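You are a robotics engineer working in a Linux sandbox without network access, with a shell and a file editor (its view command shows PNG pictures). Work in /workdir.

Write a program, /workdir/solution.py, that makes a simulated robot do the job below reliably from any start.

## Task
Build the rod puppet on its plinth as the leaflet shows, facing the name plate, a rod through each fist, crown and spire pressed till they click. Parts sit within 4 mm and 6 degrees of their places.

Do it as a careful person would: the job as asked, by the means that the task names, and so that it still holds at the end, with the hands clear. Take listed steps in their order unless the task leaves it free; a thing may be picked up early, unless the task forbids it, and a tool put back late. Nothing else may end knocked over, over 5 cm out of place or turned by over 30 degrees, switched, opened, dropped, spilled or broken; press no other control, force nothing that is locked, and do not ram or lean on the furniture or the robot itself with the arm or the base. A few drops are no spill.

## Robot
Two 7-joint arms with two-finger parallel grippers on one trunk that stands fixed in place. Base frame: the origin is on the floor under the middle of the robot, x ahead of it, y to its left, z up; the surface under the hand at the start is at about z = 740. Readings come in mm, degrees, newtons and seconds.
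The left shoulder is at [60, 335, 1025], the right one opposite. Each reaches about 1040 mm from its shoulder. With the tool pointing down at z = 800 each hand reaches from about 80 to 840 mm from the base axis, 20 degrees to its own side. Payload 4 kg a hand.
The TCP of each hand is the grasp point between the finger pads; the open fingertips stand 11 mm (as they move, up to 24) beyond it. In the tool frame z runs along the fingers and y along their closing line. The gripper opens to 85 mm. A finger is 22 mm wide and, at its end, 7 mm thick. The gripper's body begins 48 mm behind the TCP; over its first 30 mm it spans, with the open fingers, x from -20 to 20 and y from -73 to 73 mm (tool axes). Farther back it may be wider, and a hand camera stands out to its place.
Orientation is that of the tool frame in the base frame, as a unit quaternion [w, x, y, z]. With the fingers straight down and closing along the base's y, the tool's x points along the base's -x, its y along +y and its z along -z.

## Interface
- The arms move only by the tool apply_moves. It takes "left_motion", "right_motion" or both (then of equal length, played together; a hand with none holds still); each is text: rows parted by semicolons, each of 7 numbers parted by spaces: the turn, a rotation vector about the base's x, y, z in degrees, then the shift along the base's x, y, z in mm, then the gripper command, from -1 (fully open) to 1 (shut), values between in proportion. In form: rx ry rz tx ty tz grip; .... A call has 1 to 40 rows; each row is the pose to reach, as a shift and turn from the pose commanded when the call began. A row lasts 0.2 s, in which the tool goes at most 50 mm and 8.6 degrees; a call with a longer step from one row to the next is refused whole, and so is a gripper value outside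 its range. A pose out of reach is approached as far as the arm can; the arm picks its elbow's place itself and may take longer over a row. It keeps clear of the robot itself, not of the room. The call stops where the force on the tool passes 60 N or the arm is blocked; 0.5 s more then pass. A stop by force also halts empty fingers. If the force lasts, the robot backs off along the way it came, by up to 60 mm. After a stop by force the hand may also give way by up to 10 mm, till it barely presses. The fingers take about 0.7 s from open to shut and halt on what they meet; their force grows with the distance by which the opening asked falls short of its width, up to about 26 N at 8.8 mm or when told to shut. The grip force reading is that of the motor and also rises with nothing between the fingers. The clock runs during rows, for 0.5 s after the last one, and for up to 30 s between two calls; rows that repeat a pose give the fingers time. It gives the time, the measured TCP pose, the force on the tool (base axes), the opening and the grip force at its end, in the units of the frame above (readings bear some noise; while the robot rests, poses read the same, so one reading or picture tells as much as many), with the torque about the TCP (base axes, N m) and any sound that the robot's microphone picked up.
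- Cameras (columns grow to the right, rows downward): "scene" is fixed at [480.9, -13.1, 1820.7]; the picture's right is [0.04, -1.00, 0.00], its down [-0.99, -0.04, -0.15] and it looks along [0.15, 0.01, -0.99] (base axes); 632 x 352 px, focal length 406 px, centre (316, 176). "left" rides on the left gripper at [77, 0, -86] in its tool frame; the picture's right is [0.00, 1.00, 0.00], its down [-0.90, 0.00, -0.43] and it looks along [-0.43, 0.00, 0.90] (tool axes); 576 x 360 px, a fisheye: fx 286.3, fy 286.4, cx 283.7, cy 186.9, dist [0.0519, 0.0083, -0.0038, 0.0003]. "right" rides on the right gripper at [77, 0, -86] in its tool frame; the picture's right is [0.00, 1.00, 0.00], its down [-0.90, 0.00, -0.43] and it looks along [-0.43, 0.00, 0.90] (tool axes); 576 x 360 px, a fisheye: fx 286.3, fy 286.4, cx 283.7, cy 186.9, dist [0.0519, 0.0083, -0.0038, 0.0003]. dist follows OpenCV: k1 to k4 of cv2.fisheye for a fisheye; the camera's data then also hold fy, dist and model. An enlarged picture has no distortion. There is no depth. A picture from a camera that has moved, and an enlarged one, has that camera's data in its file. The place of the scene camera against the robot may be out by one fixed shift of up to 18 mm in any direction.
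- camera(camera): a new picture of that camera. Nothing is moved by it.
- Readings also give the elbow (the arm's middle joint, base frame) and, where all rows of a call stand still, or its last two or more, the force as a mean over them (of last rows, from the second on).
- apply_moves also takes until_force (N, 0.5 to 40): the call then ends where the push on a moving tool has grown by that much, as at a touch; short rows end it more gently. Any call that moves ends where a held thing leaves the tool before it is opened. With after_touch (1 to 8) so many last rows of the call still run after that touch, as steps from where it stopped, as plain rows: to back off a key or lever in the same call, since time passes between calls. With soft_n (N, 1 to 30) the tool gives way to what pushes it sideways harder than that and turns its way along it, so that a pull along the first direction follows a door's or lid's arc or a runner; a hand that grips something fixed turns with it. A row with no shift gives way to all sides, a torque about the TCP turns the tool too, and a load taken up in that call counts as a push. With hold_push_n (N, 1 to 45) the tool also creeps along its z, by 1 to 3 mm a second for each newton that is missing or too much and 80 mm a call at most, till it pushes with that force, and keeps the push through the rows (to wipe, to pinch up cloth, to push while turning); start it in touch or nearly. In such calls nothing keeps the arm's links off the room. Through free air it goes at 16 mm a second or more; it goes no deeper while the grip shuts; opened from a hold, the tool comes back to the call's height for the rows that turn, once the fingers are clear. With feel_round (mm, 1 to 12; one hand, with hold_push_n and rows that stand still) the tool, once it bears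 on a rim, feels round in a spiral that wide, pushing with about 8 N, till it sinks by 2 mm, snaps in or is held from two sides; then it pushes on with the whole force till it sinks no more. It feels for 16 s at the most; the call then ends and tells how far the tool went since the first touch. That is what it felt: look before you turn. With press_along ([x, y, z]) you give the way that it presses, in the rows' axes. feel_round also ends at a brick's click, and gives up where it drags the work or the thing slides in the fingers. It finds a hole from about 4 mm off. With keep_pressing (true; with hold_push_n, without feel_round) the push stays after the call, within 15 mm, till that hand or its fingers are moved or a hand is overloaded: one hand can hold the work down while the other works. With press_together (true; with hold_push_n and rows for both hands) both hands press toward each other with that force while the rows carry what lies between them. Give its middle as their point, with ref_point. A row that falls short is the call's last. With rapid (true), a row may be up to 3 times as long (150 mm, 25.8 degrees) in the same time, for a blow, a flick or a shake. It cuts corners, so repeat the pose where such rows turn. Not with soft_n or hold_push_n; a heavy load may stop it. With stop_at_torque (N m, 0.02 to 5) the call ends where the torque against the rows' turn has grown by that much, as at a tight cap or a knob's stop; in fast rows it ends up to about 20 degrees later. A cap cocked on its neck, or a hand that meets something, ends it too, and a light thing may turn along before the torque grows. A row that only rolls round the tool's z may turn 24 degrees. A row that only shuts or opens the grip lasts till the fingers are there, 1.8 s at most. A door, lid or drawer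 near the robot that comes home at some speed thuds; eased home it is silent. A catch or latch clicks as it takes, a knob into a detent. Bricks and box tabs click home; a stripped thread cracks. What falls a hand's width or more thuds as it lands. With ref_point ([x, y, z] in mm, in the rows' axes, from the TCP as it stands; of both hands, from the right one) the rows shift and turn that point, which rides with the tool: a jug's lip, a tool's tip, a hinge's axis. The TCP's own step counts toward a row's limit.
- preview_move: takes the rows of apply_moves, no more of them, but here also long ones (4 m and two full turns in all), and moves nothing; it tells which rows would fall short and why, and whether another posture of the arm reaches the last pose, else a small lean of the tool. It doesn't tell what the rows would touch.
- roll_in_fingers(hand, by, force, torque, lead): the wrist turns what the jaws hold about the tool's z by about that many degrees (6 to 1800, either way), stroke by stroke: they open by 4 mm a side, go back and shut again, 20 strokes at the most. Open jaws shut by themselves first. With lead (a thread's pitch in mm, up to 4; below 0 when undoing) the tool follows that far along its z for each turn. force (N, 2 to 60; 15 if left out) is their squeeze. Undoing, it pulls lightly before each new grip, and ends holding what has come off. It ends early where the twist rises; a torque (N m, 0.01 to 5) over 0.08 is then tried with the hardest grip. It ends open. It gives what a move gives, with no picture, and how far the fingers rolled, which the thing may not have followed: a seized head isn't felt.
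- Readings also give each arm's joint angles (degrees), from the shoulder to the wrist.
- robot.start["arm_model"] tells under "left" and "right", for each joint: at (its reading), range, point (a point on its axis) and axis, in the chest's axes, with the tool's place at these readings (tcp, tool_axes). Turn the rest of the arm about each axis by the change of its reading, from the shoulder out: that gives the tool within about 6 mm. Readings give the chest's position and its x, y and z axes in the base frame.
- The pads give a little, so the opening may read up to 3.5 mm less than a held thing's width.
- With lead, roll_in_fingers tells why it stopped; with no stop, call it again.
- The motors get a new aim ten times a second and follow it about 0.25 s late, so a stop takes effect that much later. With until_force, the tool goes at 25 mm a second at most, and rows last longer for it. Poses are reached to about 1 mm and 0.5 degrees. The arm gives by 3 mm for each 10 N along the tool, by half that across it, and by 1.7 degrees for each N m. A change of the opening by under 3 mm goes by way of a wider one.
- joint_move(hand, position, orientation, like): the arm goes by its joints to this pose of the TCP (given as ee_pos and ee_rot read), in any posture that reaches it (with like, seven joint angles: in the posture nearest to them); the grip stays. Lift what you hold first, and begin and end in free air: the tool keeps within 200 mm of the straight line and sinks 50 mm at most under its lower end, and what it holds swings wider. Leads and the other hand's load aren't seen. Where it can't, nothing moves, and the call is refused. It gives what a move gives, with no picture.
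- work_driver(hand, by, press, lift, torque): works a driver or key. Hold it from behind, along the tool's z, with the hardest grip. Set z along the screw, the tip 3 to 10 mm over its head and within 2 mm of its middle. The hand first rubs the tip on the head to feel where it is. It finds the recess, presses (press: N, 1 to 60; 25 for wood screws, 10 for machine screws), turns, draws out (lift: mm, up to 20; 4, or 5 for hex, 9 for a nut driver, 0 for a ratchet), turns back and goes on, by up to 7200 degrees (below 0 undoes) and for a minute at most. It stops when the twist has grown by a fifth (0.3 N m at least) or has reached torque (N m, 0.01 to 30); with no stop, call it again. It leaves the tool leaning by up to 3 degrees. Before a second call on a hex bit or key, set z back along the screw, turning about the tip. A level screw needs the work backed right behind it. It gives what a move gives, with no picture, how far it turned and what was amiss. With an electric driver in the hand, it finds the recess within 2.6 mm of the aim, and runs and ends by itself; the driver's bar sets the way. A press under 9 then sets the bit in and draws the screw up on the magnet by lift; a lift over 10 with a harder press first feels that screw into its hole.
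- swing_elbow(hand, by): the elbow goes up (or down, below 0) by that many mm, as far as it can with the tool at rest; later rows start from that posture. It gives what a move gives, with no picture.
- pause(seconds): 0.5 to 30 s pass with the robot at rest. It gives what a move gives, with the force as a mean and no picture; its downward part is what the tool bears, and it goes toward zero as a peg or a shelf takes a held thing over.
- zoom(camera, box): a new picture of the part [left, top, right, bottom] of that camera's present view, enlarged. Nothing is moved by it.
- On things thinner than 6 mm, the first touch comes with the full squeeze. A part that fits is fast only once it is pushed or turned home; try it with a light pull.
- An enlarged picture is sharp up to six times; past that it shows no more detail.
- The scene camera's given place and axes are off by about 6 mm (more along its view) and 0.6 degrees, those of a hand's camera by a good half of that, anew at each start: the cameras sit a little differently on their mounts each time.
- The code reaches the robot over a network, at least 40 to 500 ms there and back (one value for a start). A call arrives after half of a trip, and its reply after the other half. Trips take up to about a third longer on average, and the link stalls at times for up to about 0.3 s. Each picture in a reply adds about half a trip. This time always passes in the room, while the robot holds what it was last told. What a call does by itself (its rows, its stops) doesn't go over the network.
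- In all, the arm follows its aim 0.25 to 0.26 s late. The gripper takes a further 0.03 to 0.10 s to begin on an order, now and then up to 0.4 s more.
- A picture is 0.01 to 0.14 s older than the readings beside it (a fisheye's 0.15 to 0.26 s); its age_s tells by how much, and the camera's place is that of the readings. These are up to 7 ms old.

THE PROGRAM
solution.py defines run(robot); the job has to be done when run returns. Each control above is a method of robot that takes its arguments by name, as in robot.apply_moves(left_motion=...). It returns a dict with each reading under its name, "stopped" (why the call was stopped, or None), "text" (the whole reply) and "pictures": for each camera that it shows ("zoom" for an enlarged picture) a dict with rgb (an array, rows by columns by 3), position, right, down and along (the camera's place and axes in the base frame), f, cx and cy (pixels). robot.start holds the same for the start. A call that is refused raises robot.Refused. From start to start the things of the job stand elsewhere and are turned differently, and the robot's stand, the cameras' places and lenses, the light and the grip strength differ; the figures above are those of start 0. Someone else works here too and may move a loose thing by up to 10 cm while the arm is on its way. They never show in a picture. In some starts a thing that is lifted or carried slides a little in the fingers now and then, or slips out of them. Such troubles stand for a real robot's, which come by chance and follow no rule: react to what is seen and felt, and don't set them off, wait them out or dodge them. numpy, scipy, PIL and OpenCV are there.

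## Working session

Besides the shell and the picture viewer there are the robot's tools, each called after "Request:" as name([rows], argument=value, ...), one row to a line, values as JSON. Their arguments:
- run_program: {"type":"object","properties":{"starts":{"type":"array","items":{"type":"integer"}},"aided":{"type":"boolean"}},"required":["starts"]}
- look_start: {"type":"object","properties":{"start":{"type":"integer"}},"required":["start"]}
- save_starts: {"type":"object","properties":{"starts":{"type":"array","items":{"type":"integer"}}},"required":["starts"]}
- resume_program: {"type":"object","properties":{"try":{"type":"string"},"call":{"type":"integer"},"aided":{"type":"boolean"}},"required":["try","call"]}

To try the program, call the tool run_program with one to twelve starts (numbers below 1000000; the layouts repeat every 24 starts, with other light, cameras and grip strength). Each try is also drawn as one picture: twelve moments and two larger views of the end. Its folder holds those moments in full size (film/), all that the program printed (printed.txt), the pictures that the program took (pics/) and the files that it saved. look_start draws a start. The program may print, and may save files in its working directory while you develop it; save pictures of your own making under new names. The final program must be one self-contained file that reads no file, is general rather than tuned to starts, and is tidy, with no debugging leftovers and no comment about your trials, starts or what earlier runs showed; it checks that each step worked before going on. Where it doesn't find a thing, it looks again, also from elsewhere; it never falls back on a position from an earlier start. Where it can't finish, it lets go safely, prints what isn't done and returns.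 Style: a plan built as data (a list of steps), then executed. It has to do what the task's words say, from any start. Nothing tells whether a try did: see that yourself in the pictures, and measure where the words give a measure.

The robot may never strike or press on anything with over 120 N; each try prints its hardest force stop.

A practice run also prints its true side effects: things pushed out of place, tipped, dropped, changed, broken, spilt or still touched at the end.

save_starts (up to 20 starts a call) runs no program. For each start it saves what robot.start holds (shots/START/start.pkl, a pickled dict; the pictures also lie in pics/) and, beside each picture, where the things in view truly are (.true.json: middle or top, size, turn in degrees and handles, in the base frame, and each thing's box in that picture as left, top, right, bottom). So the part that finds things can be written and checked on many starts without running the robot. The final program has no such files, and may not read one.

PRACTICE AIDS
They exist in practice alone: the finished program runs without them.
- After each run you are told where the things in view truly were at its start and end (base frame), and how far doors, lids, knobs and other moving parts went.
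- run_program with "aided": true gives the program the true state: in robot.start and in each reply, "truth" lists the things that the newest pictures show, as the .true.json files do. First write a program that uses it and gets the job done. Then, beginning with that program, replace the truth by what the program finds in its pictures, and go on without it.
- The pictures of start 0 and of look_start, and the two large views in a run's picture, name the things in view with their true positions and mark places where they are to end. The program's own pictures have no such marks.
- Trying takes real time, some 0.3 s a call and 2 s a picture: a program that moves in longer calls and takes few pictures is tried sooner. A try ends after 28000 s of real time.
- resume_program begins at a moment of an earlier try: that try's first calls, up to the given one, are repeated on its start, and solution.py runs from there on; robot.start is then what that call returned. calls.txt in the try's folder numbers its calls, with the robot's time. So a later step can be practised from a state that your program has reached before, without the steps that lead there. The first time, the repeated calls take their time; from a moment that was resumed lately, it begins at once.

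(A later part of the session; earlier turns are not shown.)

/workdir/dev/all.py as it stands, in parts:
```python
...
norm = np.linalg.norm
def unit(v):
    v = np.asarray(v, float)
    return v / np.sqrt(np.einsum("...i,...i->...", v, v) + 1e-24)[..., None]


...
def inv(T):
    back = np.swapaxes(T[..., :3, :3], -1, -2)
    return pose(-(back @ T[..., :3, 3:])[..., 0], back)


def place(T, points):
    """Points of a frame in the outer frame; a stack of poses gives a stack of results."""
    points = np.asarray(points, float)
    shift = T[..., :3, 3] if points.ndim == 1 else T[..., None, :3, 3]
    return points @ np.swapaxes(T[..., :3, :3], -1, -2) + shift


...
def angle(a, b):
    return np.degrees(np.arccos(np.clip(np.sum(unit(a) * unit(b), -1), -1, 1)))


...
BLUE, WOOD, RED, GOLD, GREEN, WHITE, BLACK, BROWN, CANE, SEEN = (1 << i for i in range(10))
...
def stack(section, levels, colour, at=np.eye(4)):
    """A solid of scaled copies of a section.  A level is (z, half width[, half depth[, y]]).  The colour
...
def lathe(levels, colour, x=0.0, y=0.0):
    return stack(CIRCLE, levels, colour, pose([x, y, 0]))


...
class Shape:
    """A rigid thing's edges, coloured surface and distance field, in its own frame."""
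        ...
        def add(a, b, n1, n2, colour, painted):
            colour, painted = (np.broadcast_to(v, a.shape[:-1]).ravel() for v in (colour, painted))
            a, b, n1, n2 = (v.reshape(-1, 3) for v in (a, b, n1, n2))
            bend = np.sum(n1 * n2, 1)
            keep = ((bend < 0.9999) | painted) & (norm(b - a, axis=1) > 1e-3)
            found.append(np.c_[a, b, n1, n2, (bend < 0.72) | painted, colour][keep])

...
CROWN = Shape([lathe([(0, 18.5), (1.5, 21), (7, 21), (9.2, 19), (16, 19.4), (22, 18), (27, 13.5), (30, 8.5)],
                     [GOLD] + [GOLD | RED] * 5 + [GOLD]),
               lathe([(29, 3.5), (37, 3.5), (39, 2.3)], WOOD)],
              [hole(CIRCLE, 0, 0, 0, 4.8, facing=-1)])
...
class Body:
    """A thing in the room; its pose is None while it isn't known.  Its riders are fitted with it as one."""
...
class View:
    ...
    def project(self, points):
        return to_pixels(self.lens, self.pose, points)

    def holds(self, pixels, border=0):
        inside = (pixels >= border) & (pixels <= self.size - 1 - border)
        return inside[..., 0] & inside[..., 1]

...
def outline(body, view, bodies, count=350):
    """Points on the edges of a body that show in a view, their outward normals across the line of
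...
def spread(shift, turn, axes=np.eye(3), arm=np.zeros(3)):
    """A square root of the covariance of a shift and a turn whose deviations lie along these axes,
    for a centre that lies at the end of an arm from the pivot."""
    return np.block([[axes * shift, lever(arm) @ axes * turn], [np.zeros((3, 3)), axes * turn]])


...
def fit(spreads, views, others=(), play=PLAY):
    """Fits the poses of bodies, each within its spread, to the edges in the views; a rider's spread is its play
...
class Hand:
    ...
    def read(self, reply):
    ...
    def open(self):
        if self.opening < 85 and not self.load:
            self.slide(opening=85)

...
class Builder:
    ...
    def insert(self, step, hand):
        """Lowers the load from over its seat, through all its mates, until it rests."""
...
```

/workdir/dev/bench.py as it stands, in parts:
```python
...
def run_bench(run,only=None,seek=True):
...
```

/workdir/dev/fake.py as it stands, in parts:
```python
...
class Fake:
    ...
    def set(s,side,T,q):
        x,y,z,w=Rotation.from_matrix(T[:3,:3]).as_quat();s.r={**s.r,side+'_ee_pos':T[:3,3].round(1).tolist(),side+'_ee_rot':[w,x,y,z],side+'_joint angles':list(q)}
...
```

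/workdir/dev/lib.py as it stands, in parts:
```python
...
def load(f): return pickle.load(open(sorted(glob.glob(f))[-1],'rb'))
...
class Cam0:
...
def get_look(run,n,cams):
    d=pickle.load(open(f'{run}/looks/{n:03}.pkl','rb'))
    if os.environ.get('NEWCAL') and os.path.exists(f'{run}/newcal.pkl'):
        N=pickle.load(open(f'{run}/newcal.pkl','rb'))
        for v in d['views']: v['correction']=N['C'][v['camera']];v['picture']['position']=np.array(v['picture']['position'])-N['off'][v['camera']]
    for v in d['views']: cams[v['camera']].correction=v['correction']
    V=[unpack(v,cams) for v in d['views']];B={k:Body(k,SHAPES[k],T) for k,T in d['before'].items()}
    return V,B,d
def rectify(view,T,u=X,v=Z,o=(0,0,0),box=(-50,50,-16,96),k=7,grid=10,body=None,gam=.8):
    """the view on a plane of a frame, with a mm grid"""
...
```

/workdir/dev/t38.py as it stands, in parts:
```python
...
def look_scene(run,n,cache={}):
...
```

View /workdir/dev/t.png

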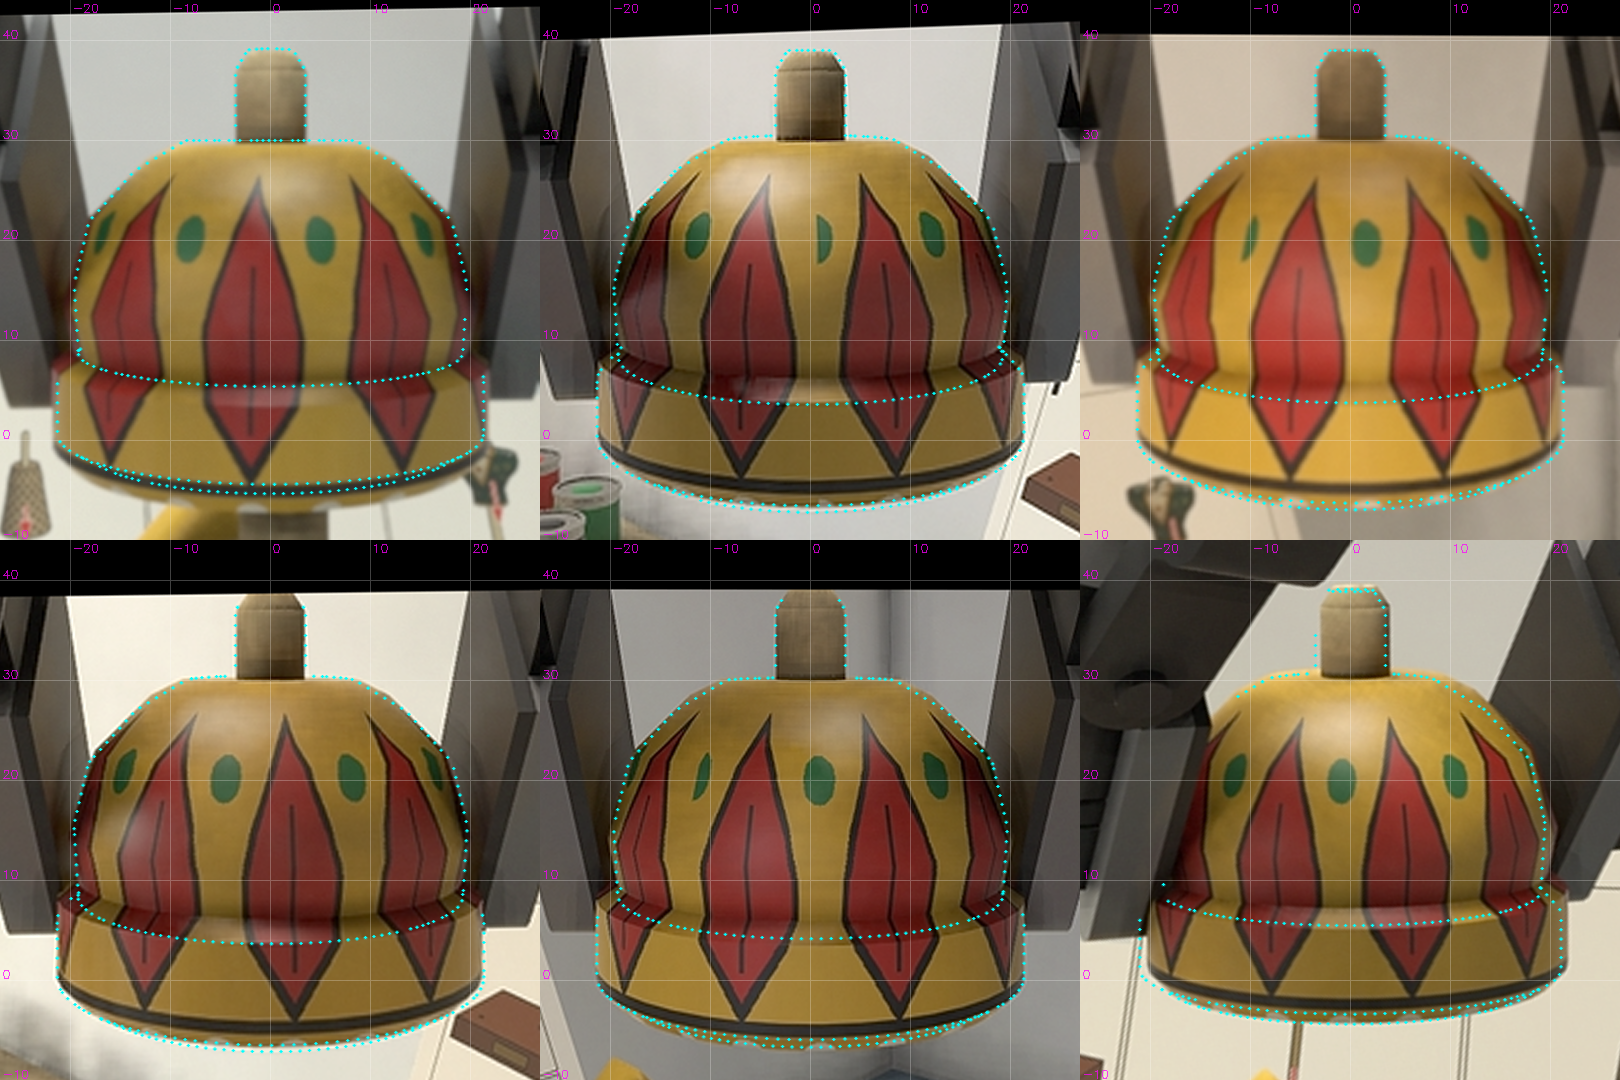

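```bash
cd /workdir && cat src/40_vision.py
```

```text
# ------------------------------------------------------------------------------------------ vision

PLAY = 0.7


@dataclass(eq=False)
class Body:
    """A thing in the room; its pose is None while it isn't known.  Its riders are fitted with it as one."""
    name: str
    shape: Shape
    pose: np.ndarray = None
    riders: tuple = ()

    @property
    def group(self):
        return [self, *self.riders]

    @property
    def centre(self):
        return place(self.pose, self.shape.centre)

    def distance(self, points):
        return self.shape.distance((points - self.pose[:3, 3]) @ self.pose[:3, :3])


def camera_pose(picture):
    R = np.stack([picture["right"], picture["down"], picture["along"]], 1)
    return pose(picture["position"], Rotation.from_matrix(R).as_matrix())


def to_pixels(lens, eye, points):
    """Pixel indices of points in a camera with this lens at this pose."""
    T = inv(eye).astype(points.dtype)
    x, y, z = T[:3, :3] @ points.reshape(-1, 3).T + T[:3, 3:]
    if lens.get("model") == "fisheye":
        r = np.sqrt(x * x + y * y + 1e-12)
        t = np.arctan2(r, z)
        k1, k2, k3, k4 = map(float, lens["dist"])
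        s = np.minimum(t, 1.5) ** 2
        scale = t * (1 + s * (k1 + s * (k2 + s * (k3 + s * k4)))) / r
    else:
        scale = 1 / np.maximum(z, 1e-3)
    return np.stack([lens["cx"] - 0.5 + lens["f"] * x * scale,
                     lens["cy"] - 0.5 + lens.get("fy", lens["f"]) * y * scale], -1).reshape(*points.shape[:-1], 2)


# Each colour as a line from its lit to its shaded look: log red/green, log green/blue and log
# brightness, all against those of the table top.
PALETTE = [(BLUE, (0, 0, 0.2), (0.03, 0.03, -0.7)), (WOOD, (0.26, 0.37, 0.55), (0.33, 0.5, -0.4)),
           (RED, (0.55, 0.11, 0.35), (1.0, 0.16, -0.2)), (RED, (0.9, 0.12, -0.9), (1.35, 0.25, -0.3)),
           (GOLD, (0.31, 0.62, 0.45), (0.42, 1.3, 0)), (GOLD, (0.38, 0.8, -0.4), (0.5, 1.3, -0.5)),
           (GREEN, (-0.08, 0.22, -0.1), (-0.28, 0.4, -0.6)), (GREEN, (-0.18, 0.35, -0.8), (0.12, 0.56, -0.9)),
           (WHITE, (0.16, 0.17, 0.75), (0.27, 0.35, -0.15)), (BLACK, (0.17, 0.12, -0.45), (0.22, 0.2, -1.4)),
           (BROWN, (0.48, 0.3, 0), (0.64, 0.6, -0.4)), (BROWN, (0.55, 0.35, -0.7), (0.7, 0.55, -1.1)),
           (CANE, (0.28, 0.48, 0.4), (0.37, 0.7, -0.5))]


def tone(rgb):
    r, g, b = np.moveaxis(np.log(np.asarray(rgb, np.float32) + 8), -1, 0)
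    return np.stack([r - g, g - b, (r + g + b) / 3], -1)


def colour_table(table_tone):
    """For every rgb // 4, the colours that it may be under the light that gives the table this tone."""
    scale = np.array([0.05, 0.07, 0.3], np.float32)
    tones = tone(np.indices((64,) * 3).reshape(3, -1).T * 4 + 1.5) / scale
    misses = []
    for _, lit, shaded in PALETTE:
        logs = (table_tone + np.linspace(lit, shaded, 30)) @ [[2, -1, -1], [1, 1, -2], [3, 3, 3]] / 3
        looks = tone(np.minimum(np.exp(logs) - 8, 254)) / scale
        squares = np.sum(tones ** 2, 1) + np.min(np.sum(looks ** 2, 1)[:, None] - 2 * looks @ tones.T, 0)
        misses.append(np.sqrt(abs(squares)))
    likely = np.array(misses) < np.minimum(np.min(misses, 0) + 0.7, 5)
    bits = np.array([colour for colour, _, _ in PALETTE], np.uint16)[:, None]
    return (np.bitwise_or.reduce(likely * bits) | np.uint16(SEEN)).reshape(64, 64, 64)


class View:
    """A picture with its camera and the spheres of the robot that stood in its way."""

    def __init__(self, picture, camera, screens):
        self.lens, self.rgb, self.camera = picture, picture["rgb"], camera
        self.size = np.array(self.rgb.shape[1::-1])
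        self.given = camera_pose(picture)
        self.pose = self.given @ camera.correction
        corner = max(angle(self.ray(pixel), self.ray(self.size / 2)) for pixel in (SQUARE + 1) * self.size / 2) + 8
        rays = screens[:, :3] - self.eye
        spans = np.degrees(np.arcsin(np.minimum(screens[:, 3] / norm(rays, axis=1), 1)))
        self.screens = screens[angle(rays, self.ray(self.size / 2)) < corner + spans]

    @property
    def eye(self):
        return self.pose[:3, 3]

    def ray(self, pixel):
        """The rough direction in which a pixel looks."""
        offset = (np.asarray(pixel) - [self.lens["cx"], self.lens["cy"]]) / self.lens["f"]
        depth = norm(offset) / np.tan(norm(offset) + 1e-9) if self.lens.get("model") == "fisheye" else 1
        return self.pose[:3, :3] @ unit([*offset, depth + 1e-9])

    def project(self, points):
        return to_pixels(self.lens, self.pose, points)

    def holds(self, pixels, border=0):
        inside = (pixels >= border) & (pixels <= self.size - 1 - border)
        return inside[..., 0] & inside[..., 1]

    def table_tones(self):
        spots = np.stack(np.meshgrid(np.arange(520, 880, 12), np.arange(-520, 450, 12), TABLE_Z), -1).reshape(-1, 3)
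        pixels = np.rint(self.project(spots)).astype(int)
        columns, rows = pixels[self.holds(pixels)].T
        return tone(self.rgb[rows, columns])

    @cached_property
    def colours(self):
        """The colours that each pixel may be; 0 where the robot covers it."""
        r, g, b = np.moveaxis(cv2.GaussianBlur(self.rgb, (0, 0), 0.7) // 4, -1, 0)
        colours = self.camera.colour_table[r, g, b]
        for centre, radius in zip(self.screens[:, :3], self.screens[:, 3]):
            ray = centre - self.eye
            if angle(ray, self.pose[:3, 2]) + math.degrees(radius / norm(ray)) < 80:
                rim = self.project(centre + 1.1 * radius * CIRCLE[::4] @ axes_from(ray, [0.6, 0.48, 0.64]).T[:2])
                cv2.fillConvexPoly(colours, np.rint(rim).astype(np.int32), 0)
        return colours

    def colours_without(self, bodies):
        """The pixels' colours, but 0 where one of these bodies accounts for them.  Wood counts as
        table, as other things may lie on it; the printed leaflet may show any colour."""
        covered = np.zeros(self.colours.shape, np.uint16)
        for body in bodies:
            for rings, colours in body.shape.solids:
                corners = place(body.pose, rings.reshape(-1, 3))
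                own = SEEN if body.shape is LEAFLET else int(np.bitwise_or.reduce(colours, None))
                if body.shape is LEAFLET:
                    corners = place(body.pose, LEAFLET.cloud)
                corners = corners[angle(corners - self.eye, self.pose[:3, 2]) < 70]
                if len(corners) > 2:
                    hull = cv2.convexHull(np.rint(self.project(corners)).astype(np.int32))
                    x, y, width, height = cv2.boundingRect(hull)
                    patch = covered[max(y - 3, 0):max(y + height + 3, 0), max(x - 3, 0):max(x + width + 3, 0)]
                    if patch.size:
                        solid, hull = np.zeros_like(patch), hull - [max(x - 3, 0), max(y - 3, 0)]
                        patch |= cv2.polylines(cv2.fillConvexPoly(solid, hull, own), [hull], True, own, 4)
        wooden = covered & (WOOD | BROWN)
        as_table = self.colours & ~wooden | np.uint16(BLUE) * (self.colours & wooden > 0)
        return as_table * (self.colours & (covered ^ wooden) == 0)


def sample(image, pixels):
    """The image's values at the nearest pixels; 0 outside."""
    flat = np.clip(pixels, -9, 2000).astype(np.float32).reshape(-1, pixels.shape[-2], 2)
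    return np.concatenate([cv2.remap(image, flat[i:i + 30000], None, cv2.INTER_NEAREST)
                           for i in range(0, len(flat), 30000)]).reshape(pixels.shape[:-1])


def hidden(points, eye, bodies, screens, graze=0.1):
    """Which of the points a body or a sphere (x, y, z, radius) hides from the eye."""
    rays, length = unit(eye - points), norm(eye - points, axis=1)
    covered = np.zeros(len(points), bool)
    if len(screens):
        centres = screens[:, :3] - eye
        along = -rays @ centres.T
        covered = np.any((np.sum(centres ** 2, 1) - along ** 2 < screens[:, 3] ** 2)
                         & (along > 0) & (along < length[:, None] + 0.5 * screens[:, 3]), 1)
    for body in bodies:
        centre, reach = body.centre - eye, body.shape.radius + graze
        along = length + rays @ centre
        live = np.flatnonzero(~covered & (along > -reach) & (centre @ centre - (rays @ centre) ** 2 < reach ** 2))
        gone = np.maximum(along[live] - reach, 0)
        while len(live):
            free = body.distance(points[live] + gone[:, None] * rays[live])
            hit = free < graze
            covered[live[hit]] = True
            gone = gone + np.maximum(free, 0.7 * body.shape.cell)
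            on = ~hit & (gone < np.minimum(along[live] + reach, length[live]))
            live, gone = live[on], gone[on]
    return covered


def outline(body, view, bodies, count=350):
    """Points on the edges of a body that show in a view, their outward normals across the line of
    sight, their colours, and the length of edge that each stands for."""
    middle, run, n1, n2, line, colour = body.shape.edges
    sight = unit(place(inv(body.pose), view.eye) - middle)
    a, b = np.einsum("ij,ij->i", n1, sight), np.einsum("ij,ij->i", n2, sight)
    rim = a * b < 0
    pick = np.flatnonzero(rim | line & (np.minimum(a, b) > 0.02))
    pick = pick[view.holds(view.project(place(body.pose, middle[pick])), 4)]
    if len(pick) < 5:
        return (), (), (), 0
    length = np.cumsum(norm(np.cross(run[pick], sight[pick]), axis=1))
    pick = pick[np.unique(np.searchsorted(length, (np.arange(count) + 0.5) * length[-1] / count))]
    outward = unit(n1[pick] + n2[pick])
    across = unit(np.cross(run[pick], sight[pick]))
    across *= np.where(np.sum(across * outward, 1) < 0, -1, 1)[:, None]
    off = np.where(rim[pick, None], across, outward + 0.5 * sight[pick]) * 1.5 * body.shape.cell
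    seen = pick[keep := ~hidden(place(body.pose, middle[pick] + off), view.eye, bodies, view.screens)]
    return (place(body.pose, middle[seen]), across[keep] @ body.pose[:3, :3].T,
            np.where(rim[seen], colour[seen], 0), length[-1] / len(pick))


GAMMA = 1.8
LIGHT = (np.arange(256, dtype=np.float32) / 255) ** GAMMA


def smooth(rows, width):
    return cv2.GaussianBlur(rows, (2 * math.ceil(2.5 * width) + 1, 1), width, borderType=cv2.BORDER_REPLICATE)


class Probe:
    """The edge strengths of a picture along short lines across a body's outline."""
    SAMPLES = 81

    def __init__(self, body, view, bodies, reach):
        self.points, self.normals, colours, self.piece = outline(body, view, bodies)
        if not len(self.points):
            return
        self.pixels, self.rim = view.project(self.points), colours > 0
        self.across = view.project(self.points + self.normals) - self.pixels
        run = unit(view.project(self.points + np.cross(self.normals, unit(view.eye - self.points))) - self.pixels)
        pixel = 1 / np.median(norm(self.across, axis=1))
        self.blur = max(0.15, 0.8 * pixel)
        self.offsets = np.linspace(-1, 1, self.SAMPLES) * (max(reach, 4 * self.blur) + 3 * self.blur)
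        self.step = self.offsets[1] - self.offsets[0]
        lines = self.pixels[:, None] + self.offsets[:, None] * self.across[:, None]
        light = sum(LIGHT[cv2.remap(view.rgb, (lines + k * run[:, None]).astype(np.float32), None, cv2.INTER_LINEAR,
                                    borderMode=cv2.BORDER_REPLICATE)] for k in (-2.2, -0.7, 0.7, 2.2)) / 4
        width = max(1.2 * pixel / self.step, 0.8)
        slope = np.gradient(smooth(light, width), axis=1) * 2.5 * math.hypot(width, 0.9 * pixel / self.step)
        r, g, b = np.moveaxis(slope / (GAMMA * (smooth(light, 4 * width) + 0.05)), -1, 0)
        self.slope = np.sqrt(((r + g + b) / 3) ** 2 + 0.45 * ((r - g) ** 2 + (g - b) ** 2 + (b - r) ** 2))
        self.strength = self.slope / (self.slope + 0.12)
        own = (sample(view.colours, lines) & colours[:, None] > 0).astype(np.float32)
        span = max(1, round(1.5 * self.blur / self.step))
        own = np.pad(ndimage.uniform_filter1d(own, 2 * span + 1, axis=1), ((0, 0), (2 * span, 2 * span)), "edge")
        within, without = own[:, :self.SAMPLES], own[:, -self.SAMPLES:]
        self.fitting = np.where(colours[:, None] > 0, 0.25 + 0.75 * within * (1 - 0.5 * without), 0.7)

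    def levers(self, about):
        """How far each point moves along its normal for a shift (mm) and a turn (degrees)."""
        return np.c_[self.normals, np.radians(np.cross(self.points - about, self.normals))]

    def peaks(self, width):
        """For each line the offset and strength of the likeliest edge."""
        s = self.slope
        is_peak = (s[:, 1:-1] >= s[:, :-2]) & (s[:, 1:-1] > s[:, 2:])
        merit = is_peak * (self.strength * self.fitting)[:, 1:-1] / (1 + (self.offsets[1:-1] / width) ** 2)
        rows, k = np.arange(len(s)), merit.argmax(1) + 1
        a, b, c = s[rows, k - 1], s[rows, k], s[rows, k + 1]
        offset = self.offsets[k] + self.step * np.clip((a - c) / (2 * np.minimum(a - 2 * b + c, -1e-9)), -1, 1)
        trust = np.clip((b - 0.025) / 0.1, 0, 1) * np.minimum(1.6 * self.fitting[rows, k], 1)
        return offset, trust * is_peak[rows, k - 1]


@dataclass
class Fit:
    """How well a fitted body matches the pictures: the share of its outline that lies on edges, the
    length of outline in sight, and the information on its shift and turn about its centre.  'errors'
    are its rows of a square root of the covariance of all that was fitted together."""
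    match: float
    length: float
    information: np.ndarray
    errors: np.ndarray
    centre: np.ndarray

    def errors_at(self, point):
        return self.errors[:3] + lever(point - self.centre) @ self.errors[3:]


def lever(arm):
    """The matrix that tells how a small turn moves the end of an arm."""
    return np.radians(np.cross(np.eye(3), arm)).T


def nudged(T, change, about):
    return shifted(turned(T, change[3:], about), change[:3])


def nudge(movers, change, about):
    for mover in movers:
        mover.pose = nudged(mover.pose, change, about)


def spread(shift, turn, axes=np.eye(3), arm=np.zeros(3)):
    """A square root of the covariance of a shift and a turn whose deviations lie along these axes,
    for a centre that lies at the end of an arm from the pivot."""
    return np.block([[axes * shift, lever(arm) @ axes * turn], [np.zeros((3, 3)), axes * turn]])


def coarse_fit(bodies, views, everything, root, rng):
    """The shift and turn within a spread by which the bodies' outlines gather the most edge, and how much."""
    first = bodies[0]
    reach = 2.5 * (norm(root[:3], 2) + 0.012 * first.shape.radius * norm(root[3:], 2))
    reach = float(np.clip(reach, 2, 6 + 6 * first.shape.cell))
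    probes = [p for body in bodies for view in views if len((p := Probe(body, view, everything, reach)).points)]
    if not probes:
        return np.zeros(6), 0.0
    levers = np.vstack([p.levers(first.centre) / p.step for p in probes]) @ root
    strength = np.vstack([p.strength * p.fitting for p in probes])
    strength -= strength.mean(1, keepdims=True)
    strength[:, [0, -1]] = 0
    rows = np.arange(len(levers))[::max(1, len(levers) // 300)]
    tries = rng.normal(size=(1500, 6)) * rng.uniform(0.1, 1.2, (1500, 1))
    for blur, jitter in ((4, 0.35), (3, 0.2), (2, 0.1), (1, 0.05), (0.7, 0)):
        columns = np.clip(tries @ levers[rows].T + Probe.SAMPLES / 2, 0, Probe.SAMPLES - 1).astype(int)
        soft = smooth(ndimage.maximum_filter1d(strength[rows], int(blur + 1), axis=1), blur)
        score = soft[np.arange(len(rows)), columns].mean(1) - max(0.002, 0.8 / len(levers)) * np.sum(tries ** 2, 1)
        best = tries[np.argsort(-score)[:25]]
        tries = np.vstack([best, np.repeat(best, 30, 0) + jitter * rng.normal(size=(750, 6))])
    return root @ best[0], score.max()


class Station:
    """The views that a camera took from one place, and the load that was in its hand."""

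    def __init__(self, views, bodies):
        load = views[0].camera.hand.load
        self.views, self.loads = views, [b for b in bodies if load and b.name == load.name]
        self.group = self.views + self.loads

    @property
    def centre(self):
        return self.views[0].eye

    @classmethod
    def all_of(cls, views, bodies):
        groups = {}
        for view in views:
            first = next((other for other in groups if norm(other.eye - view.eye) < 2), view)
            groups.setdefault(first, []).append(view)
        return [cls(group, bodies) for group in groups.values()]


def fit(spreads, views, others=(), play=PLAY):
    """Fits the poses of bodies, each within its spread, to the edges in the views; a rider's spread is its play
    on its carrier.  Every camera may be out of place by about the play, together with its hand's load, and every
    outline may be swollen by about the blur.  If a load is among the bodies, all end as seen from its hand."""
    bodies, rng = list(spreads), np.random.default_rng(0)
    members = list(dict.fromkeys(member for body in bodies for member in body.group))
    everything = [*members, *(b for b in others if b not in members)]
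    stations, starts = Station.all_of(views, bodies), [view.pose for view in views]
    roots = {**spreads, **{station: spread(play, 0.14 * play) for station in stations}}
    own = dict(zip(roots, np.eye(6 * len(roots)).reshape(len(roots), 6, -1)))
    holders = {load: station for station in stations for load in station.loads}
    carriers = {**{rider: body for body in bodies for rider in body.riders}, **holders}
    drift = np.zeros(6 * len(roots))

    def move(mover, change):
        nudge(mover.group, change, mover.centre)
        drift[:] += change @ own[mover]

    def motion(body):
        """How a body moves with all the unknowns."""
        carrier = carriers.get(body)
        return own[body] + (spread(1, 1, arm=body.centre - carrier.centre) @ motion(carrier) if carrier else 0)

    for share, mover in itertools.product((1, 0.35), roots):
        if mover in spreads:
            move(mover, coarse_fit(mover.group, views, everything, roots[mover] * share, rng)[0])
        elif play > PLAY and len(stations) > 1:
            move(mover, -coarse_fit(members, mover.views, everything, spread(play * share, 0), rng)[0])
    prior = sum(own[mover].T @ np.linalg.inv(root @ root.T) @ own[mover] for mover, root in roots.items())
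    for width in (1.0, 0.6, 0.4, 0.3):
        H, g, tally = prior.copy(), -prior @ drift, {body: np.zeros(2) for body in bodies}
        for body, station in itertools.product(bodies, stations):
            for member, view in itertools.product([body, *(b for b in body.riders if b not in spreads)], station.views):
                probe = Probe(member, view, everything, 3 * width)
                if len(probe.points):
                    tolerance = max(width, 1.5 * probe.blur)
                    offset, trust = probe.peaks(tolerance)
                    J = probe.levers(body.centre) @ motion(body) - probe.levers(station.centre) @ own[station]
                    weight = trust / (1 + (offset / tolerance) ** 2) ** 2 * probe.piece / 6 / probe.blur ** 2
                    swell, firmness = weight * probe.rim, weight @ probe.rim + probe.blur ** -2
                    H += J.T @ (J * weight[:, None]) - np.outer(swell @ J, swell @ J) / firmness
                    g += J.T @ (offset * weight) - (swell @ J) * (swell @ offset) / firmness
                    tally[body] += probe.piece * np.array([trust @ (abs(offset) < 0.3 + 1.5 * probe.blur), len(trust)])
        for mover, change in zip(roots, np.linalg.solve(H, g).reshape(-1, 6)):
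            move(mover, change)
    for station in holders.values():
        back = starts[views.index(station.views[0])] @ inv(station.views[0].pose)
        for member in members:
            member.pose = back @ member.pose
    for view, start in zip(views, starts):
        view.pose = start
    errors = np.linalg.cholesky(np.linalg.inv(H))
    return {body: Fit(on_edges / max(length, 1e-9), length, own[body] @ H @ own[body].T,
                      motion(body) @ errors, body.centre)
            for body, (on_edges, length) in tally.items()}


def calibrate(body, sightings):
    """Sets the cameras' corrections and the pose of a level body so that they agree best with
    sightings, each a view and the pose and fit that the body had in that view alone."""
    cameras = list(dict.fromkeys(view.camera for view, _, _ in sightings))
    sigmas = np.r_[100, 100, 1.5, 0.1, 0.1, 30, np.tile(np.repeat([4, 0.5], 3), len(cameras))]
    prior = np.r_[0, 0, TABLE_Z - body.shape.low[2] - body.pose[2, 3], swing(body.pose[:3, 2], Z), np.concatenate(
        [np.r_[-c.correction[:3, 3], -rotvec(c.correction[:3, :3])] for c in cameras])]
    rows = []
    for view, seen, found in sightings:
        J, R, sight = np.zeros((6, len(sigmas))), view.pose[:3, :3], body.centre - view.eye
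        k = 6 + 6 * cameras.index(view.camera)
        J[:, :6], J[:, k:k + 6] = np.eye(6), -spread(1, 1, R, sight)
        miss = np.r_[place(seen, body.shape.centre) - body.centre, rotvec(seen[:3, :3] @ body.pose[:3, :3].T)]
        bias = spread(norm(sight) * np.array([5e-4, 5e-4, 3e-3]), [0.4, 0.4, 0.06], axes_from(sight, R[:, 1]))
        rows.append((J, miss, np.linalg.inv(np.linalg.inv(found.information) + bias @ bias.T)))
    change, trust = None, np.ones(len(rows))
    for _ in range(6):
        H = np.diag(sigmas ** -2.0) + sum(t * J.T @ W @ J for t, (J, _, W) in zip(trust, rows))
        g = prior / sigmas ** 2 + sum(t * J.T @ W @ miss for t, (J, miss, W) in zip(trust, rows))
        change = np.linalg.solve(H, g)
        trust = np.array([1 / (1 + (J @ change - miss) @ W @ (J @ change - miss) / 12) for J, miss, W in rows])
    body.pose = nudged(body.pose, change[:6], body.centre)
    for camera, own in zip(cameras, change[6:].reshape(-1, 6)):
        camera.correction = camera.correction @ pose(own[:3], rot(own[3:]))
```

```bash
cd /workdir && cat dev/t38.py dev/bench.sh dev/bsum.py; grep -n "CROWN" src/*.py; grep -c "crown m=" runs/0{27,28,29,30}*/log.txt
```

```text
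from fake import *
import re
def look_scene(run,n,cache={}):
    run='runs/'+run
    if run not in cache:
        robot=Fake(int(run.split('start')[1])%24);b=Builder(robot);st=load(f'{run}/state_01.pkl');b.scene.table=st['table'];b.scene.unseen.pose=None
        for h,d in zip(b.hands,st['hands']): h.camera.colour_table=d['colour_table']
        cache[run]=b
    b=cache[run];sc=b.scene;cams={h.side:h.camera for h in sc.hands}
    V,B,d=get_look(run,n,cams)
    for x in sc.things: x.pose=d['before'].get(x.name);x.riders=()
    sc.built=[x for x in sc.parts if x.pose is not None and offset(x.shape,x.pose,b.seat(STEPS[x.name]))[0]<8 and x.name not in d['loads'].values()]
    L=open(f'{run}/log.txt').read();L=L[:L.index(f'look {n}:')]
    for h in sc.hands:
        h.tool=d['tools'][h.side];h.load=d['loads'][h.side] and b.bodies[d['loads'][h.side]]
        if h.load: h.hold=inv(h.tool)@h.load.pose;h.width=float(re.findall(rf'apply_moves {h.side[0].upper()} .*?\] \[.*?\] (\S+)',L)[-1])
    return b,V,d
def truth(d,x):
    near=[t for t in d['truth'] if globals().get(NAMES.get(t['name'],'')) is x.shape];t=min(near,key=lambda t:norm(x.centre-t['centre']))
    return f"E={np.round(x.centre-t['centre'],1)} tilt {angle(x.pose[:3,2],Z):.0f}/{t['tilt']} yaw {wrap(np.degrees(np.arctan2(x.pose[1,0],x.pose[0,0]))-t['yaw']):.0f}"
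if __name__=='__main__':
  for run,n in [('025_start89',n) for n in (52,54,55,57)]+[('025_start89',int(sys.argv[1]))]:
    b,V,d=look_scene(run,n);h=next(h for h in b.hands if h.load);t=time.time();print(n,truth(d,h.load),end=' -> ')
    b.scene.seek_load(h,V);f=b.scene.locate({h.load:in_hand(h)},V)[h.load];print(f'{f.match:.2f}',truth(d,h.load),f'{time.time()-t:.0f}s')
#!/bin/bash
# usage: bench.sh TAG run...
tag=$1; shift; cd /workdir; rm -rf /tmp/src_$tag; cp -r src /tmp/src_$tag; export SRC=/tmp/src_$tag; printf '%s\n' "$@" | xargs -P${P:-2} -I{} python3 dev/bench.py $tag {}
import sys,glob,pickle,numpy as np
from numpy.linalg import norm
np.set_printoptions(suppress=True,precision=1)
for tag in sys.argv[1].split(','):
    R=[r for f in sorted(glob.glob(f'/tmp/bench/{tag}/*.pkl')) for r in pickle.load(open(f,'rb'))];S=[r for r in R if r['mate']]
    for k,m in (('old','om'),('new','m')):
        e=np.array([norm(r[k][0][:2]) for r in S]);z=np.array([abs(r[k][0][2]) for r in S]);a=np.array([r[k][1] for r in R]);M=np.array([r[m] for r in R])
        print(tag,k,len(S),f'xy med {np.median(e):.2f} >2: {(e>2).sum()} >3: {(e>3).sum()} | z med {np.median(z):.2f} >2: {(z>2).sum()} | ang>3: {(a>3).sum()} >6: {(a>6).sum()} | match {M.mean(0).round(3).tolist()} <.55: {(M<.55).sum(0)} <.65: {(M<.65).sum(0)}', f"slid {sum(r['slid'] for r in R)} t {np.mean([r['t'] for r in R]):.1f}"*(k=='new'))
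if len(sys.argv)>2:
    for r in R:
        if r['mate'] and (norm(r['new'][0][:2])>2.4 or abs(r['new'][0][2])>2.4) or r['new'][1]>4 or min(r['m'])<.58: print(r['run'][4:],r['n'],r['name'],'|',r['mate'],np.round(r['m'],2).tolist(),r['new'][0],round(r['new'][1]),'old',r['om'],r['old'][0],round(r['old'][1]),'SLID'*r['slid'])
src/25_models.py:66:CROWN = Shape([lathe([(0, 18.5), (1.5, 21), (7, 21), (9.2, 19), (16, 19.4), (22, 18), (27, 13.5), (30, 8.5)],
src/65_grasps.py:41:    CROWN: [across((0, 0, z), Y, cost) for z, cost in ((4, 0), (5.5, 0), (12, 2), (15, 2), (22.5, 2))],
src/90_plan.py:63:    Step("crown", CROWN, (0, 0, 236), {"head": 10}, clicks=True),
src/95_work.py:397:        upright = body.shape in (TORSO, HEAD, CROWN)
runs/027_start127/log.txt:8
runs/027_start133/log.txt:0
runs/027_start136/log.txt:9
runs/027_start138/log.txt:17
runs/027_start140/log.txt:8
runs/027_start141/log.txt:17
runs/027_start142/log.txt:9
runs/028_start144/log.txt:8
runs/028_start148/log.txt:8
runs/028_start157/log.txt:8
runs/028_start159/log.txt:8
runs/028_start161/log.txt:9
runs/028_start163/log.txt:8
runs/028_start164/log.txt:0
runs/029_start170/log.txt:8
runs/029_start171/log.txt:9
runs/029_start174/log.txt:9
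runs/029_start176/log.txt:10
runs/029_start185/log.txt:8
runs/029_start188/log.txt:0
runs/029_start191/log.txt:8
runs/030_start197/log.txt:20
runs/030_start201/log.txt:10
runs/030_start202/log.txt:0
runs/030_start203/log.txt:8
runs/030_start204/log.txt:6
runs/030_start206/log.txt:6
runs/030_start212/log.txt:8
```

```bash
cd /workdir && cat > dev/t52.py <<'E'
# crown variants: fit on recorded looks with crown held, compare with truth
from t38 import *
import bench, lib
runs=[r[5:] for r in sorted(glob.glob('runs/02[789]*')+glob.glob('runs/030*'))]
out=[]
for run in runs[int(sys.argv[2])::2]:
    L=open(f'runs/{run}/log.txt').read()
    ns=sorted(set(map(int,re.findall(r'look (\d+): crown m=',L))))
    ns=[n for n in ns if 'crown' in pickle.load(open(f'runs/{run}/looks/{n:03}.pkl','rb')).get('loads',{}).values()]
    if not ns: continue
    import io,contextlib
    with contextlib.redirect_stdout(io.StringIO()): rows=bench.run_bench(run,ns,seek=False)
    os.makedirs(f'/tmp/bench/{sys.argv[1]}',exist_ok=True);pickle.dump(rows,open(f'/tmp/bench/{sys.argv[1]}/{run}.pkl','wb'))
E
cat > dev/t53.py <<'E'
from t38 import *
zs=np.arange(0,5,0.2);acc=[]
for run in sorted(glob.glob('runs/029*')+glob.glob('runs/030*')):
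    L=open(run+'/log.txt').read()
    for n,m in re.findall(r'look (\d+): crown m=(\S+)',L):
        if float(m)<.8: continue
        n=int(n);cams={k:Cam0(k) for k in('left','right')}
        V,B,d=get_look(run,n,cams);x=Body('crown',CROWN,d['after']['crown'])
        for k,v in enumerate(V):
            e=place(inv(x.pose),v.eye);el=90-angle(e,Z)
            if v.lens['f']/norm(e)<4 or el>50: continue
            a=np.arctan2(e[1],e[0])+np.radians(np.arange(-40,41,4))
            P=np.stack([21*np.cos(a)[None]+0*zs[:,None],21*np.sin(a)[None]+0*zs[:,None],zs[:,None]+0*a],-1)
            px=v.project(place(x.pose,P))
            if not v.holds(px).all(): continue
            c=np.median(cv2.remap(v.rgb,px.astype(np.float32),None,cv2.INTER_LINEAR)[...,0],1);dark=zs[c<(c.min()+c[-1])/2]
            print(run[5:],n,k,m,round(el),round(norm(e)),dark.min().round(1),dark.max().round(1),c.min(),c[-1])
E
python3 dev/t53.py | head -70
```

```text
029_start170 76 2 0.84 25 175 0.0 2.2 25.0 166.0
029_start170 76 3 0.84 34 265 0.0 1.8 19.0 99.0
029_start171 87 2 0.82 39 280 0.0 1.0 47.0 187.0
029_start176 75 1 0.83 36 266 0.4 3.0 8.0 65.0
029_start176 78 3 0.83 35 348 0.0 2.2 10.0 84.0
029_start176 84 3 0.83 26 272 0.0 0.4 25.0 96.0
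029_start185 80 0 0.81 50 274 0.0 2.2 19.0 100.0
029_start191 67 0 0.83 34 258 0.0 2.0 14.0 94.0
029_start191 67 1 0.83 27 182 0.0 2.2 11.0 74.0
029_start191 70 2 0.82 34 259 0.0 1.4 38.0 163.0
029_start191 70 3 0.82 27 181 0.0 1.8 29.0 105.0
029_start191 73 2 0.81 27 265 0.0 2.6 24.0 146.0
029_start191 73 3 0.81 44 168 0.0 1.6 22.0 129.0
029_start191 74 3 0.83 44 215 0.0 1.4 24.0 134.0
030_start197 77 0 0.84 35 260 0.0 1.8 16.0 111.0
030_start197 77 1 0.84 25 183 0.0 2.2 15.0 78.0
030_start197 92 2 0.82 15 329 0.2 1.4 38.0 135.0
030_start197 92 3 0.82 20 183 0.2 1.0 37.0 135.0
030_start201 88 3 0.85 21 340 0.4 1.2 28.0 133.0
030_start203 90 3 0.82 39 284 0.0 1.4 17.0 89.0
030_start204 69 0 0.85 35 341 0.0 2.6 30.0 139.0
030_start204 74 2 0.84 29 248 0.0 1.0 39.0 152.0
030_start206 77 0 0.84 36 273 0.0 2.4 15.0 98.0
030_start212 74 0 0.83 35 264 0.0 2.8 17.0 125.0
```

```bash
cd /workdir && grep -n "def rectify" -A16 dev/lib.py dev/fake.py | head -30; cat > dev/t54.py <<'E'
from t38 import *
out=[]
for run in sorted(glob.glob('runs/028*')+glob.glob('runs/029*')+glob.glob('runs/030*')):
    L=open(run+'/log.txt').read()
    for n in map(int,re.findall(r'look (\d+): crown m=',L)):
        cams={k:Cam0(k) for k in('left','right')}
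        for c in cams.values(): c.colour_table=np.full((64,64,64),1023,np.uint16)
        V,B,d=get_look(run,n,cams);x=Body('crown',CROWN,d['after']['crown'])
        for k,v in enumerate(V):
            e=place(inv(x.pose),v.eye)-5*Z
            if len(outline(x,v,[x])[0])>150 and v.lens['f']/norm(e)>4: out.append((run[5:],n,k,90-angle(e,Z),v.lens['f']/norm(e),norm(e),v,x))
out.sort(key=lambda o:abs(o[3]));seen=set();ims=[];keep=[]
for r,n,k,el,res,dist,v,x in out:
    if (r,round(el/4)) in seen: continue
    seen.add((r,round(el/4)));keep.append((r,n,k))
    if len(ims)<8:
        print(r,n,k,round(el),round(res,1),round(dist))
        e=place(inv(x.pose),v.eye);u=unit(np.cross(Z,e));ims.append(rectify(v,x.pose,u,Z,box=(-25,25,-9,14),k=17,body=x))
pickle.dump(keep,open('/tmp/crownviews.pkl','wb'));print(len(keep))
cv2.imwrite('dev/t.png',np.vstack([np.hstack(ims[i:i+2]) for i in (0,2,4,6)])[...,::-1])
E
python3 dev/t54.py
```

```text
dev/lib.py:90:def rectify(view,T,u=X,v=Z,o=(0,0,0),box=(-50,50,-16,96),k=7,grid=10,body=None,gam=.8):
dev/lib.py-91-    """the view on a plane of a frame, with a mm grid"""
dev/lib.py-92-    a,b=np.meshgrid(np.arange(box[0],box[1],1/k),np.arange(box[3],box[2],-1/k));P=place(T,(np.array(o)+a[...,None]*u+b[...,None]*v).reshape(-1,3))
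dev/lib.py-93-    im=cv2.remap((255*(view.rgb/255.)**gam).astype('u1'),view.project(P).reshape(*a.shape,2).astype('f4'),None,cv2.INTER_CUBIC);g=im.copy()
dev/lib.py-94-    for x in range(-300,300,grid):
dev/lib.py-95-        c=int((x-box[0])*k);cv2.line(g,(c,0),(c,9999),(255,255,255),1);cv2.putText(im,str(x),(c+2,12),0,.4,(255,0,255))
dev/lib.py-96-        c=int((box[3]-x)*k);cv2.line(g,(0,c),(9999,c),(255,255,255),1);cv2.putText(im,str(x),(2,c-2),0,.4,(255,0,255))
dev/lib.py-97-    im=cv2.addWeighted(im,.75,g,.25,0)
dev/lib.py-98-    if body is not None:
dev/lib.py-99-        P=outline(body,view,[body])[0];e=place(inv(T),view.eye)-o;P=place(inv(T),P)-o;n=np.cross(u,v);P=e+(P-e)*((e@n)/((e-P)@n))[:,None]
dev/lib.py-100-        for x,y in zip((P@u-box[0])*k,(box[3]-P@v)*k): cv2.circle(im,(int(x*16),int(y*16)),16,(0,255,255),-1,cv2.LINE_AA,4)
dev/lib.py-101-    return im
028_start163 76 2 8 4.2 242
030_start204 70 2 9 4.2 238
030_start197 79 3 11 4.8 123
028_start157 86 3 11 4.4 123
029_start171 82 7 11 4.4 244
028_start144 82 3 12 4.5 113
030_start197 81 6 14 4.6 245
029_start170 75 2 14 4.8 117
112
```

View /workdir/dev/t.png

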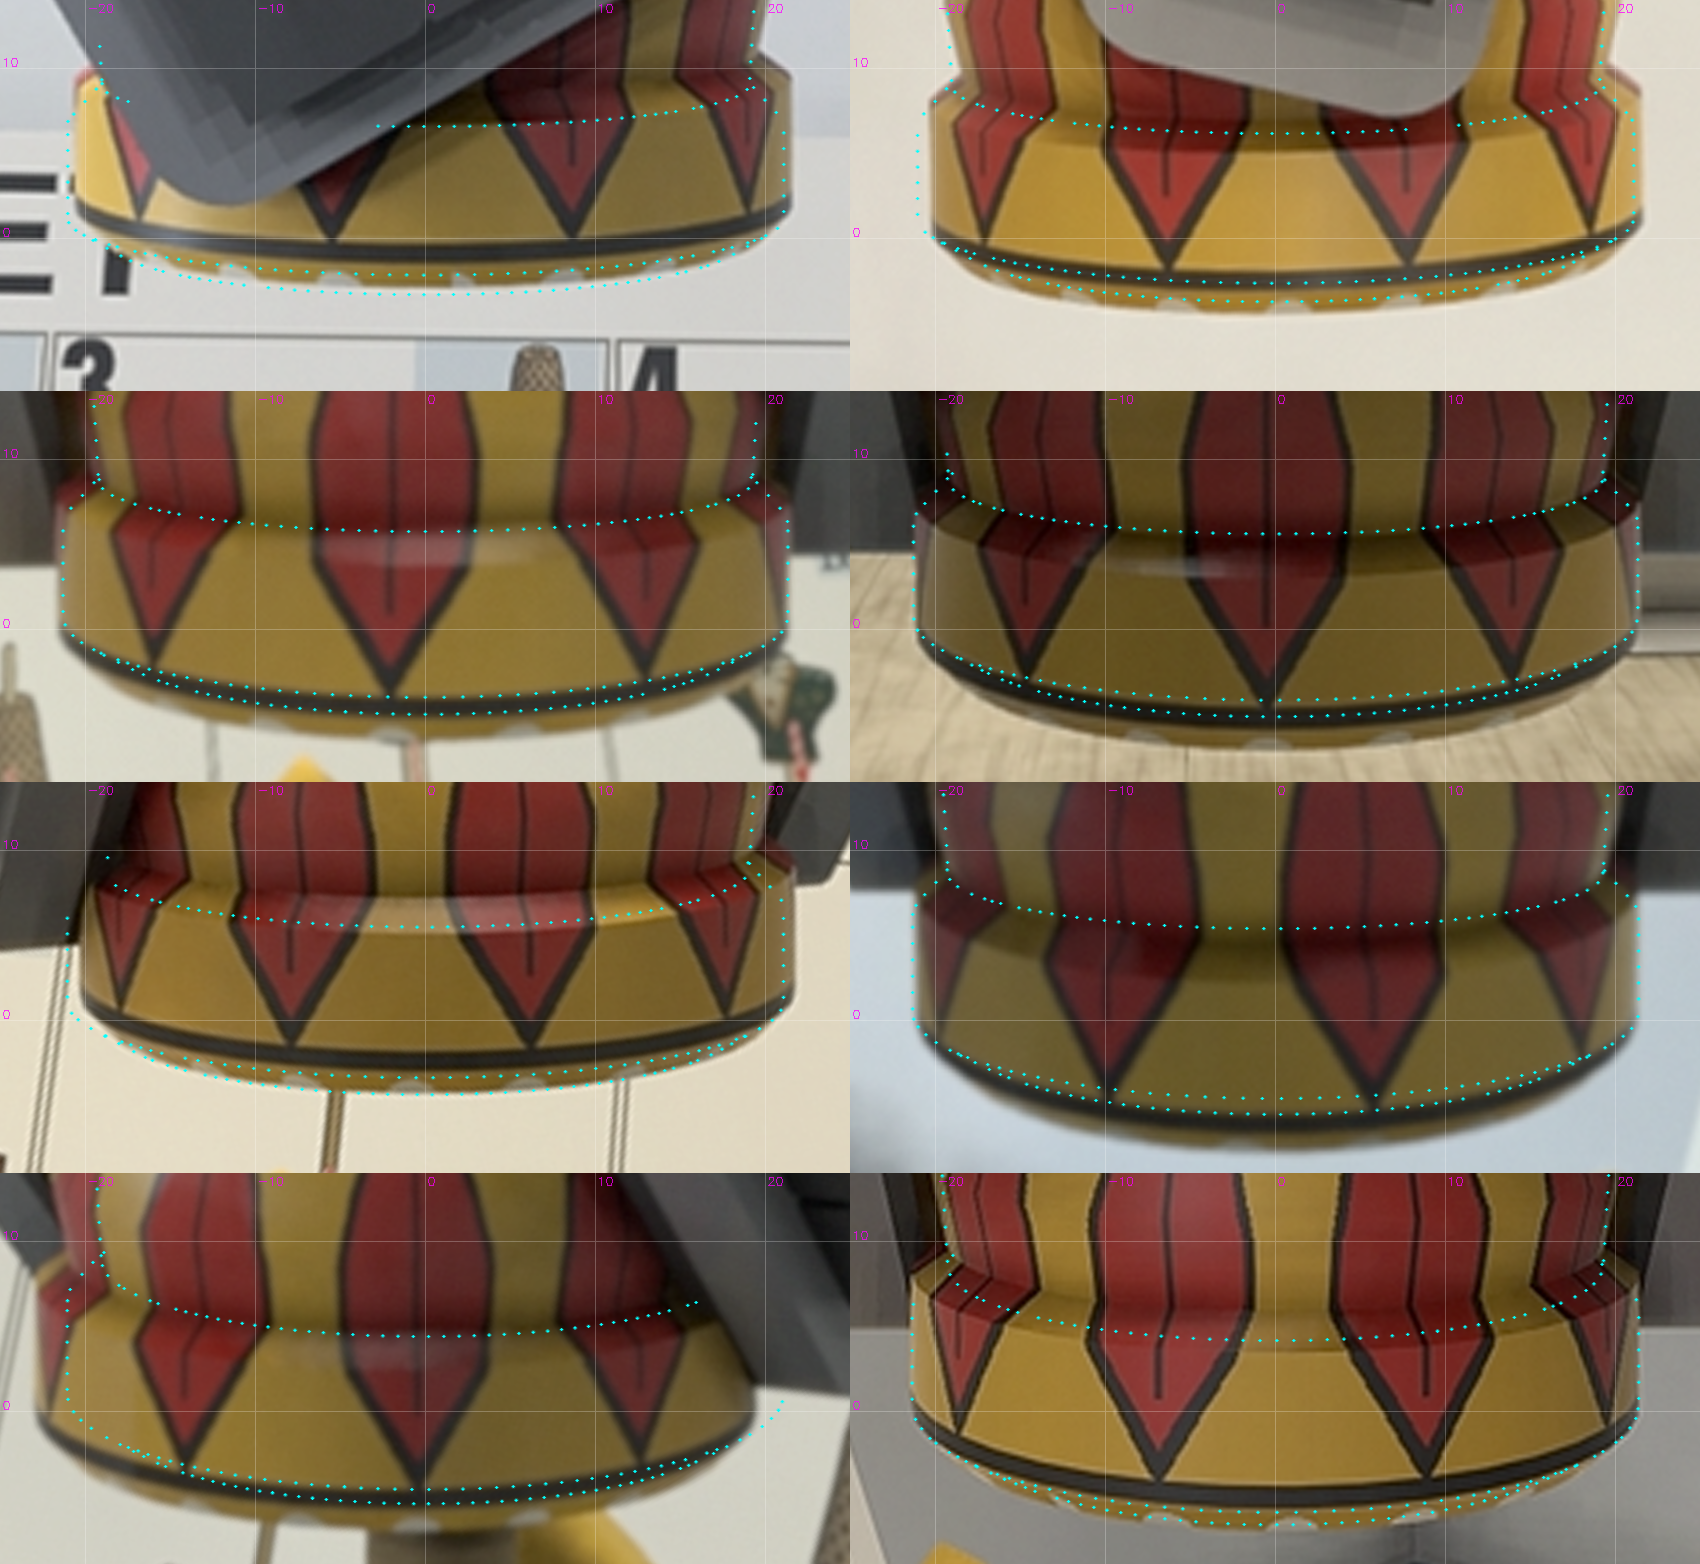

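```bash
cd /workdir && python3 - <<'E'
import pickle
d=pickle.load(open('runs/030_start197/looks/079.pkl','rb'))
for t in d['truth']:
    if t['name'] in('crown','spire','head'): print(t)
import sys;sys.path.insert(0,'dev');from ed import *
sub(M,'''CROWN = Shape([lathe([(0, 18.5), (1.5, 21), (7, 21), (9.2, 19), (16, 19.4), (22, 18), (27, 13.5), (30, 8.5)],
                     [GOLD] + [GOLD | RED] * 5 + [GOLD]),''','''CROWN = Shape([lathe([(0, 18.5), (2, 21), (3, 21), (9, 21), (10.4, 19), (16, 19.4), (22, 18), (27, 13.5), (30, 8.5)],
                     [GOLD, BLACK] + [GOLD | RED] * 5 + [GOLD]),''')
E
cat > dev/t55.py <<'E'
from t38 import *
keep=pickle.load(open('/tmp/crownviews.pkl','rb'));ims=[]
for r,n,k in [keep[i] for i in eval(sys.argv[1])]:
    b,V,d=look_scene(r,n);x=b.bodies['crown'];x.pose=d['after']['crown'];v=V[k]
    for s in (1.5,.6): f=fit({x:spread(s,s)},[v],[])[x]
    e=place(inv(x.pose),v.eye);u=unit(np.cross(Z,e));print(r,n,k,round(f.match,2),round(90-angle(e,Z)));ims.append(rectify(v,x.pose,u,Z,box=(-24,24,-9,43),k=11,body=x))
cv2.imwrite('dev/t.png',np.vstack([np.hstack(ims[i:i+3]) for i in (0,3)])[...,::-1])
E
python3 dev/t55.py "[1,2,3,4,6,7]"
```

```text
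030_start204 70 2 0.76 11
030_start197 79 3 0.79 15
028_start157 86 3 0.75 15
029_start171 82 7 0.82 13
030_start197 81 6 0.75 16
029_start170 75 2 0.79 17
```

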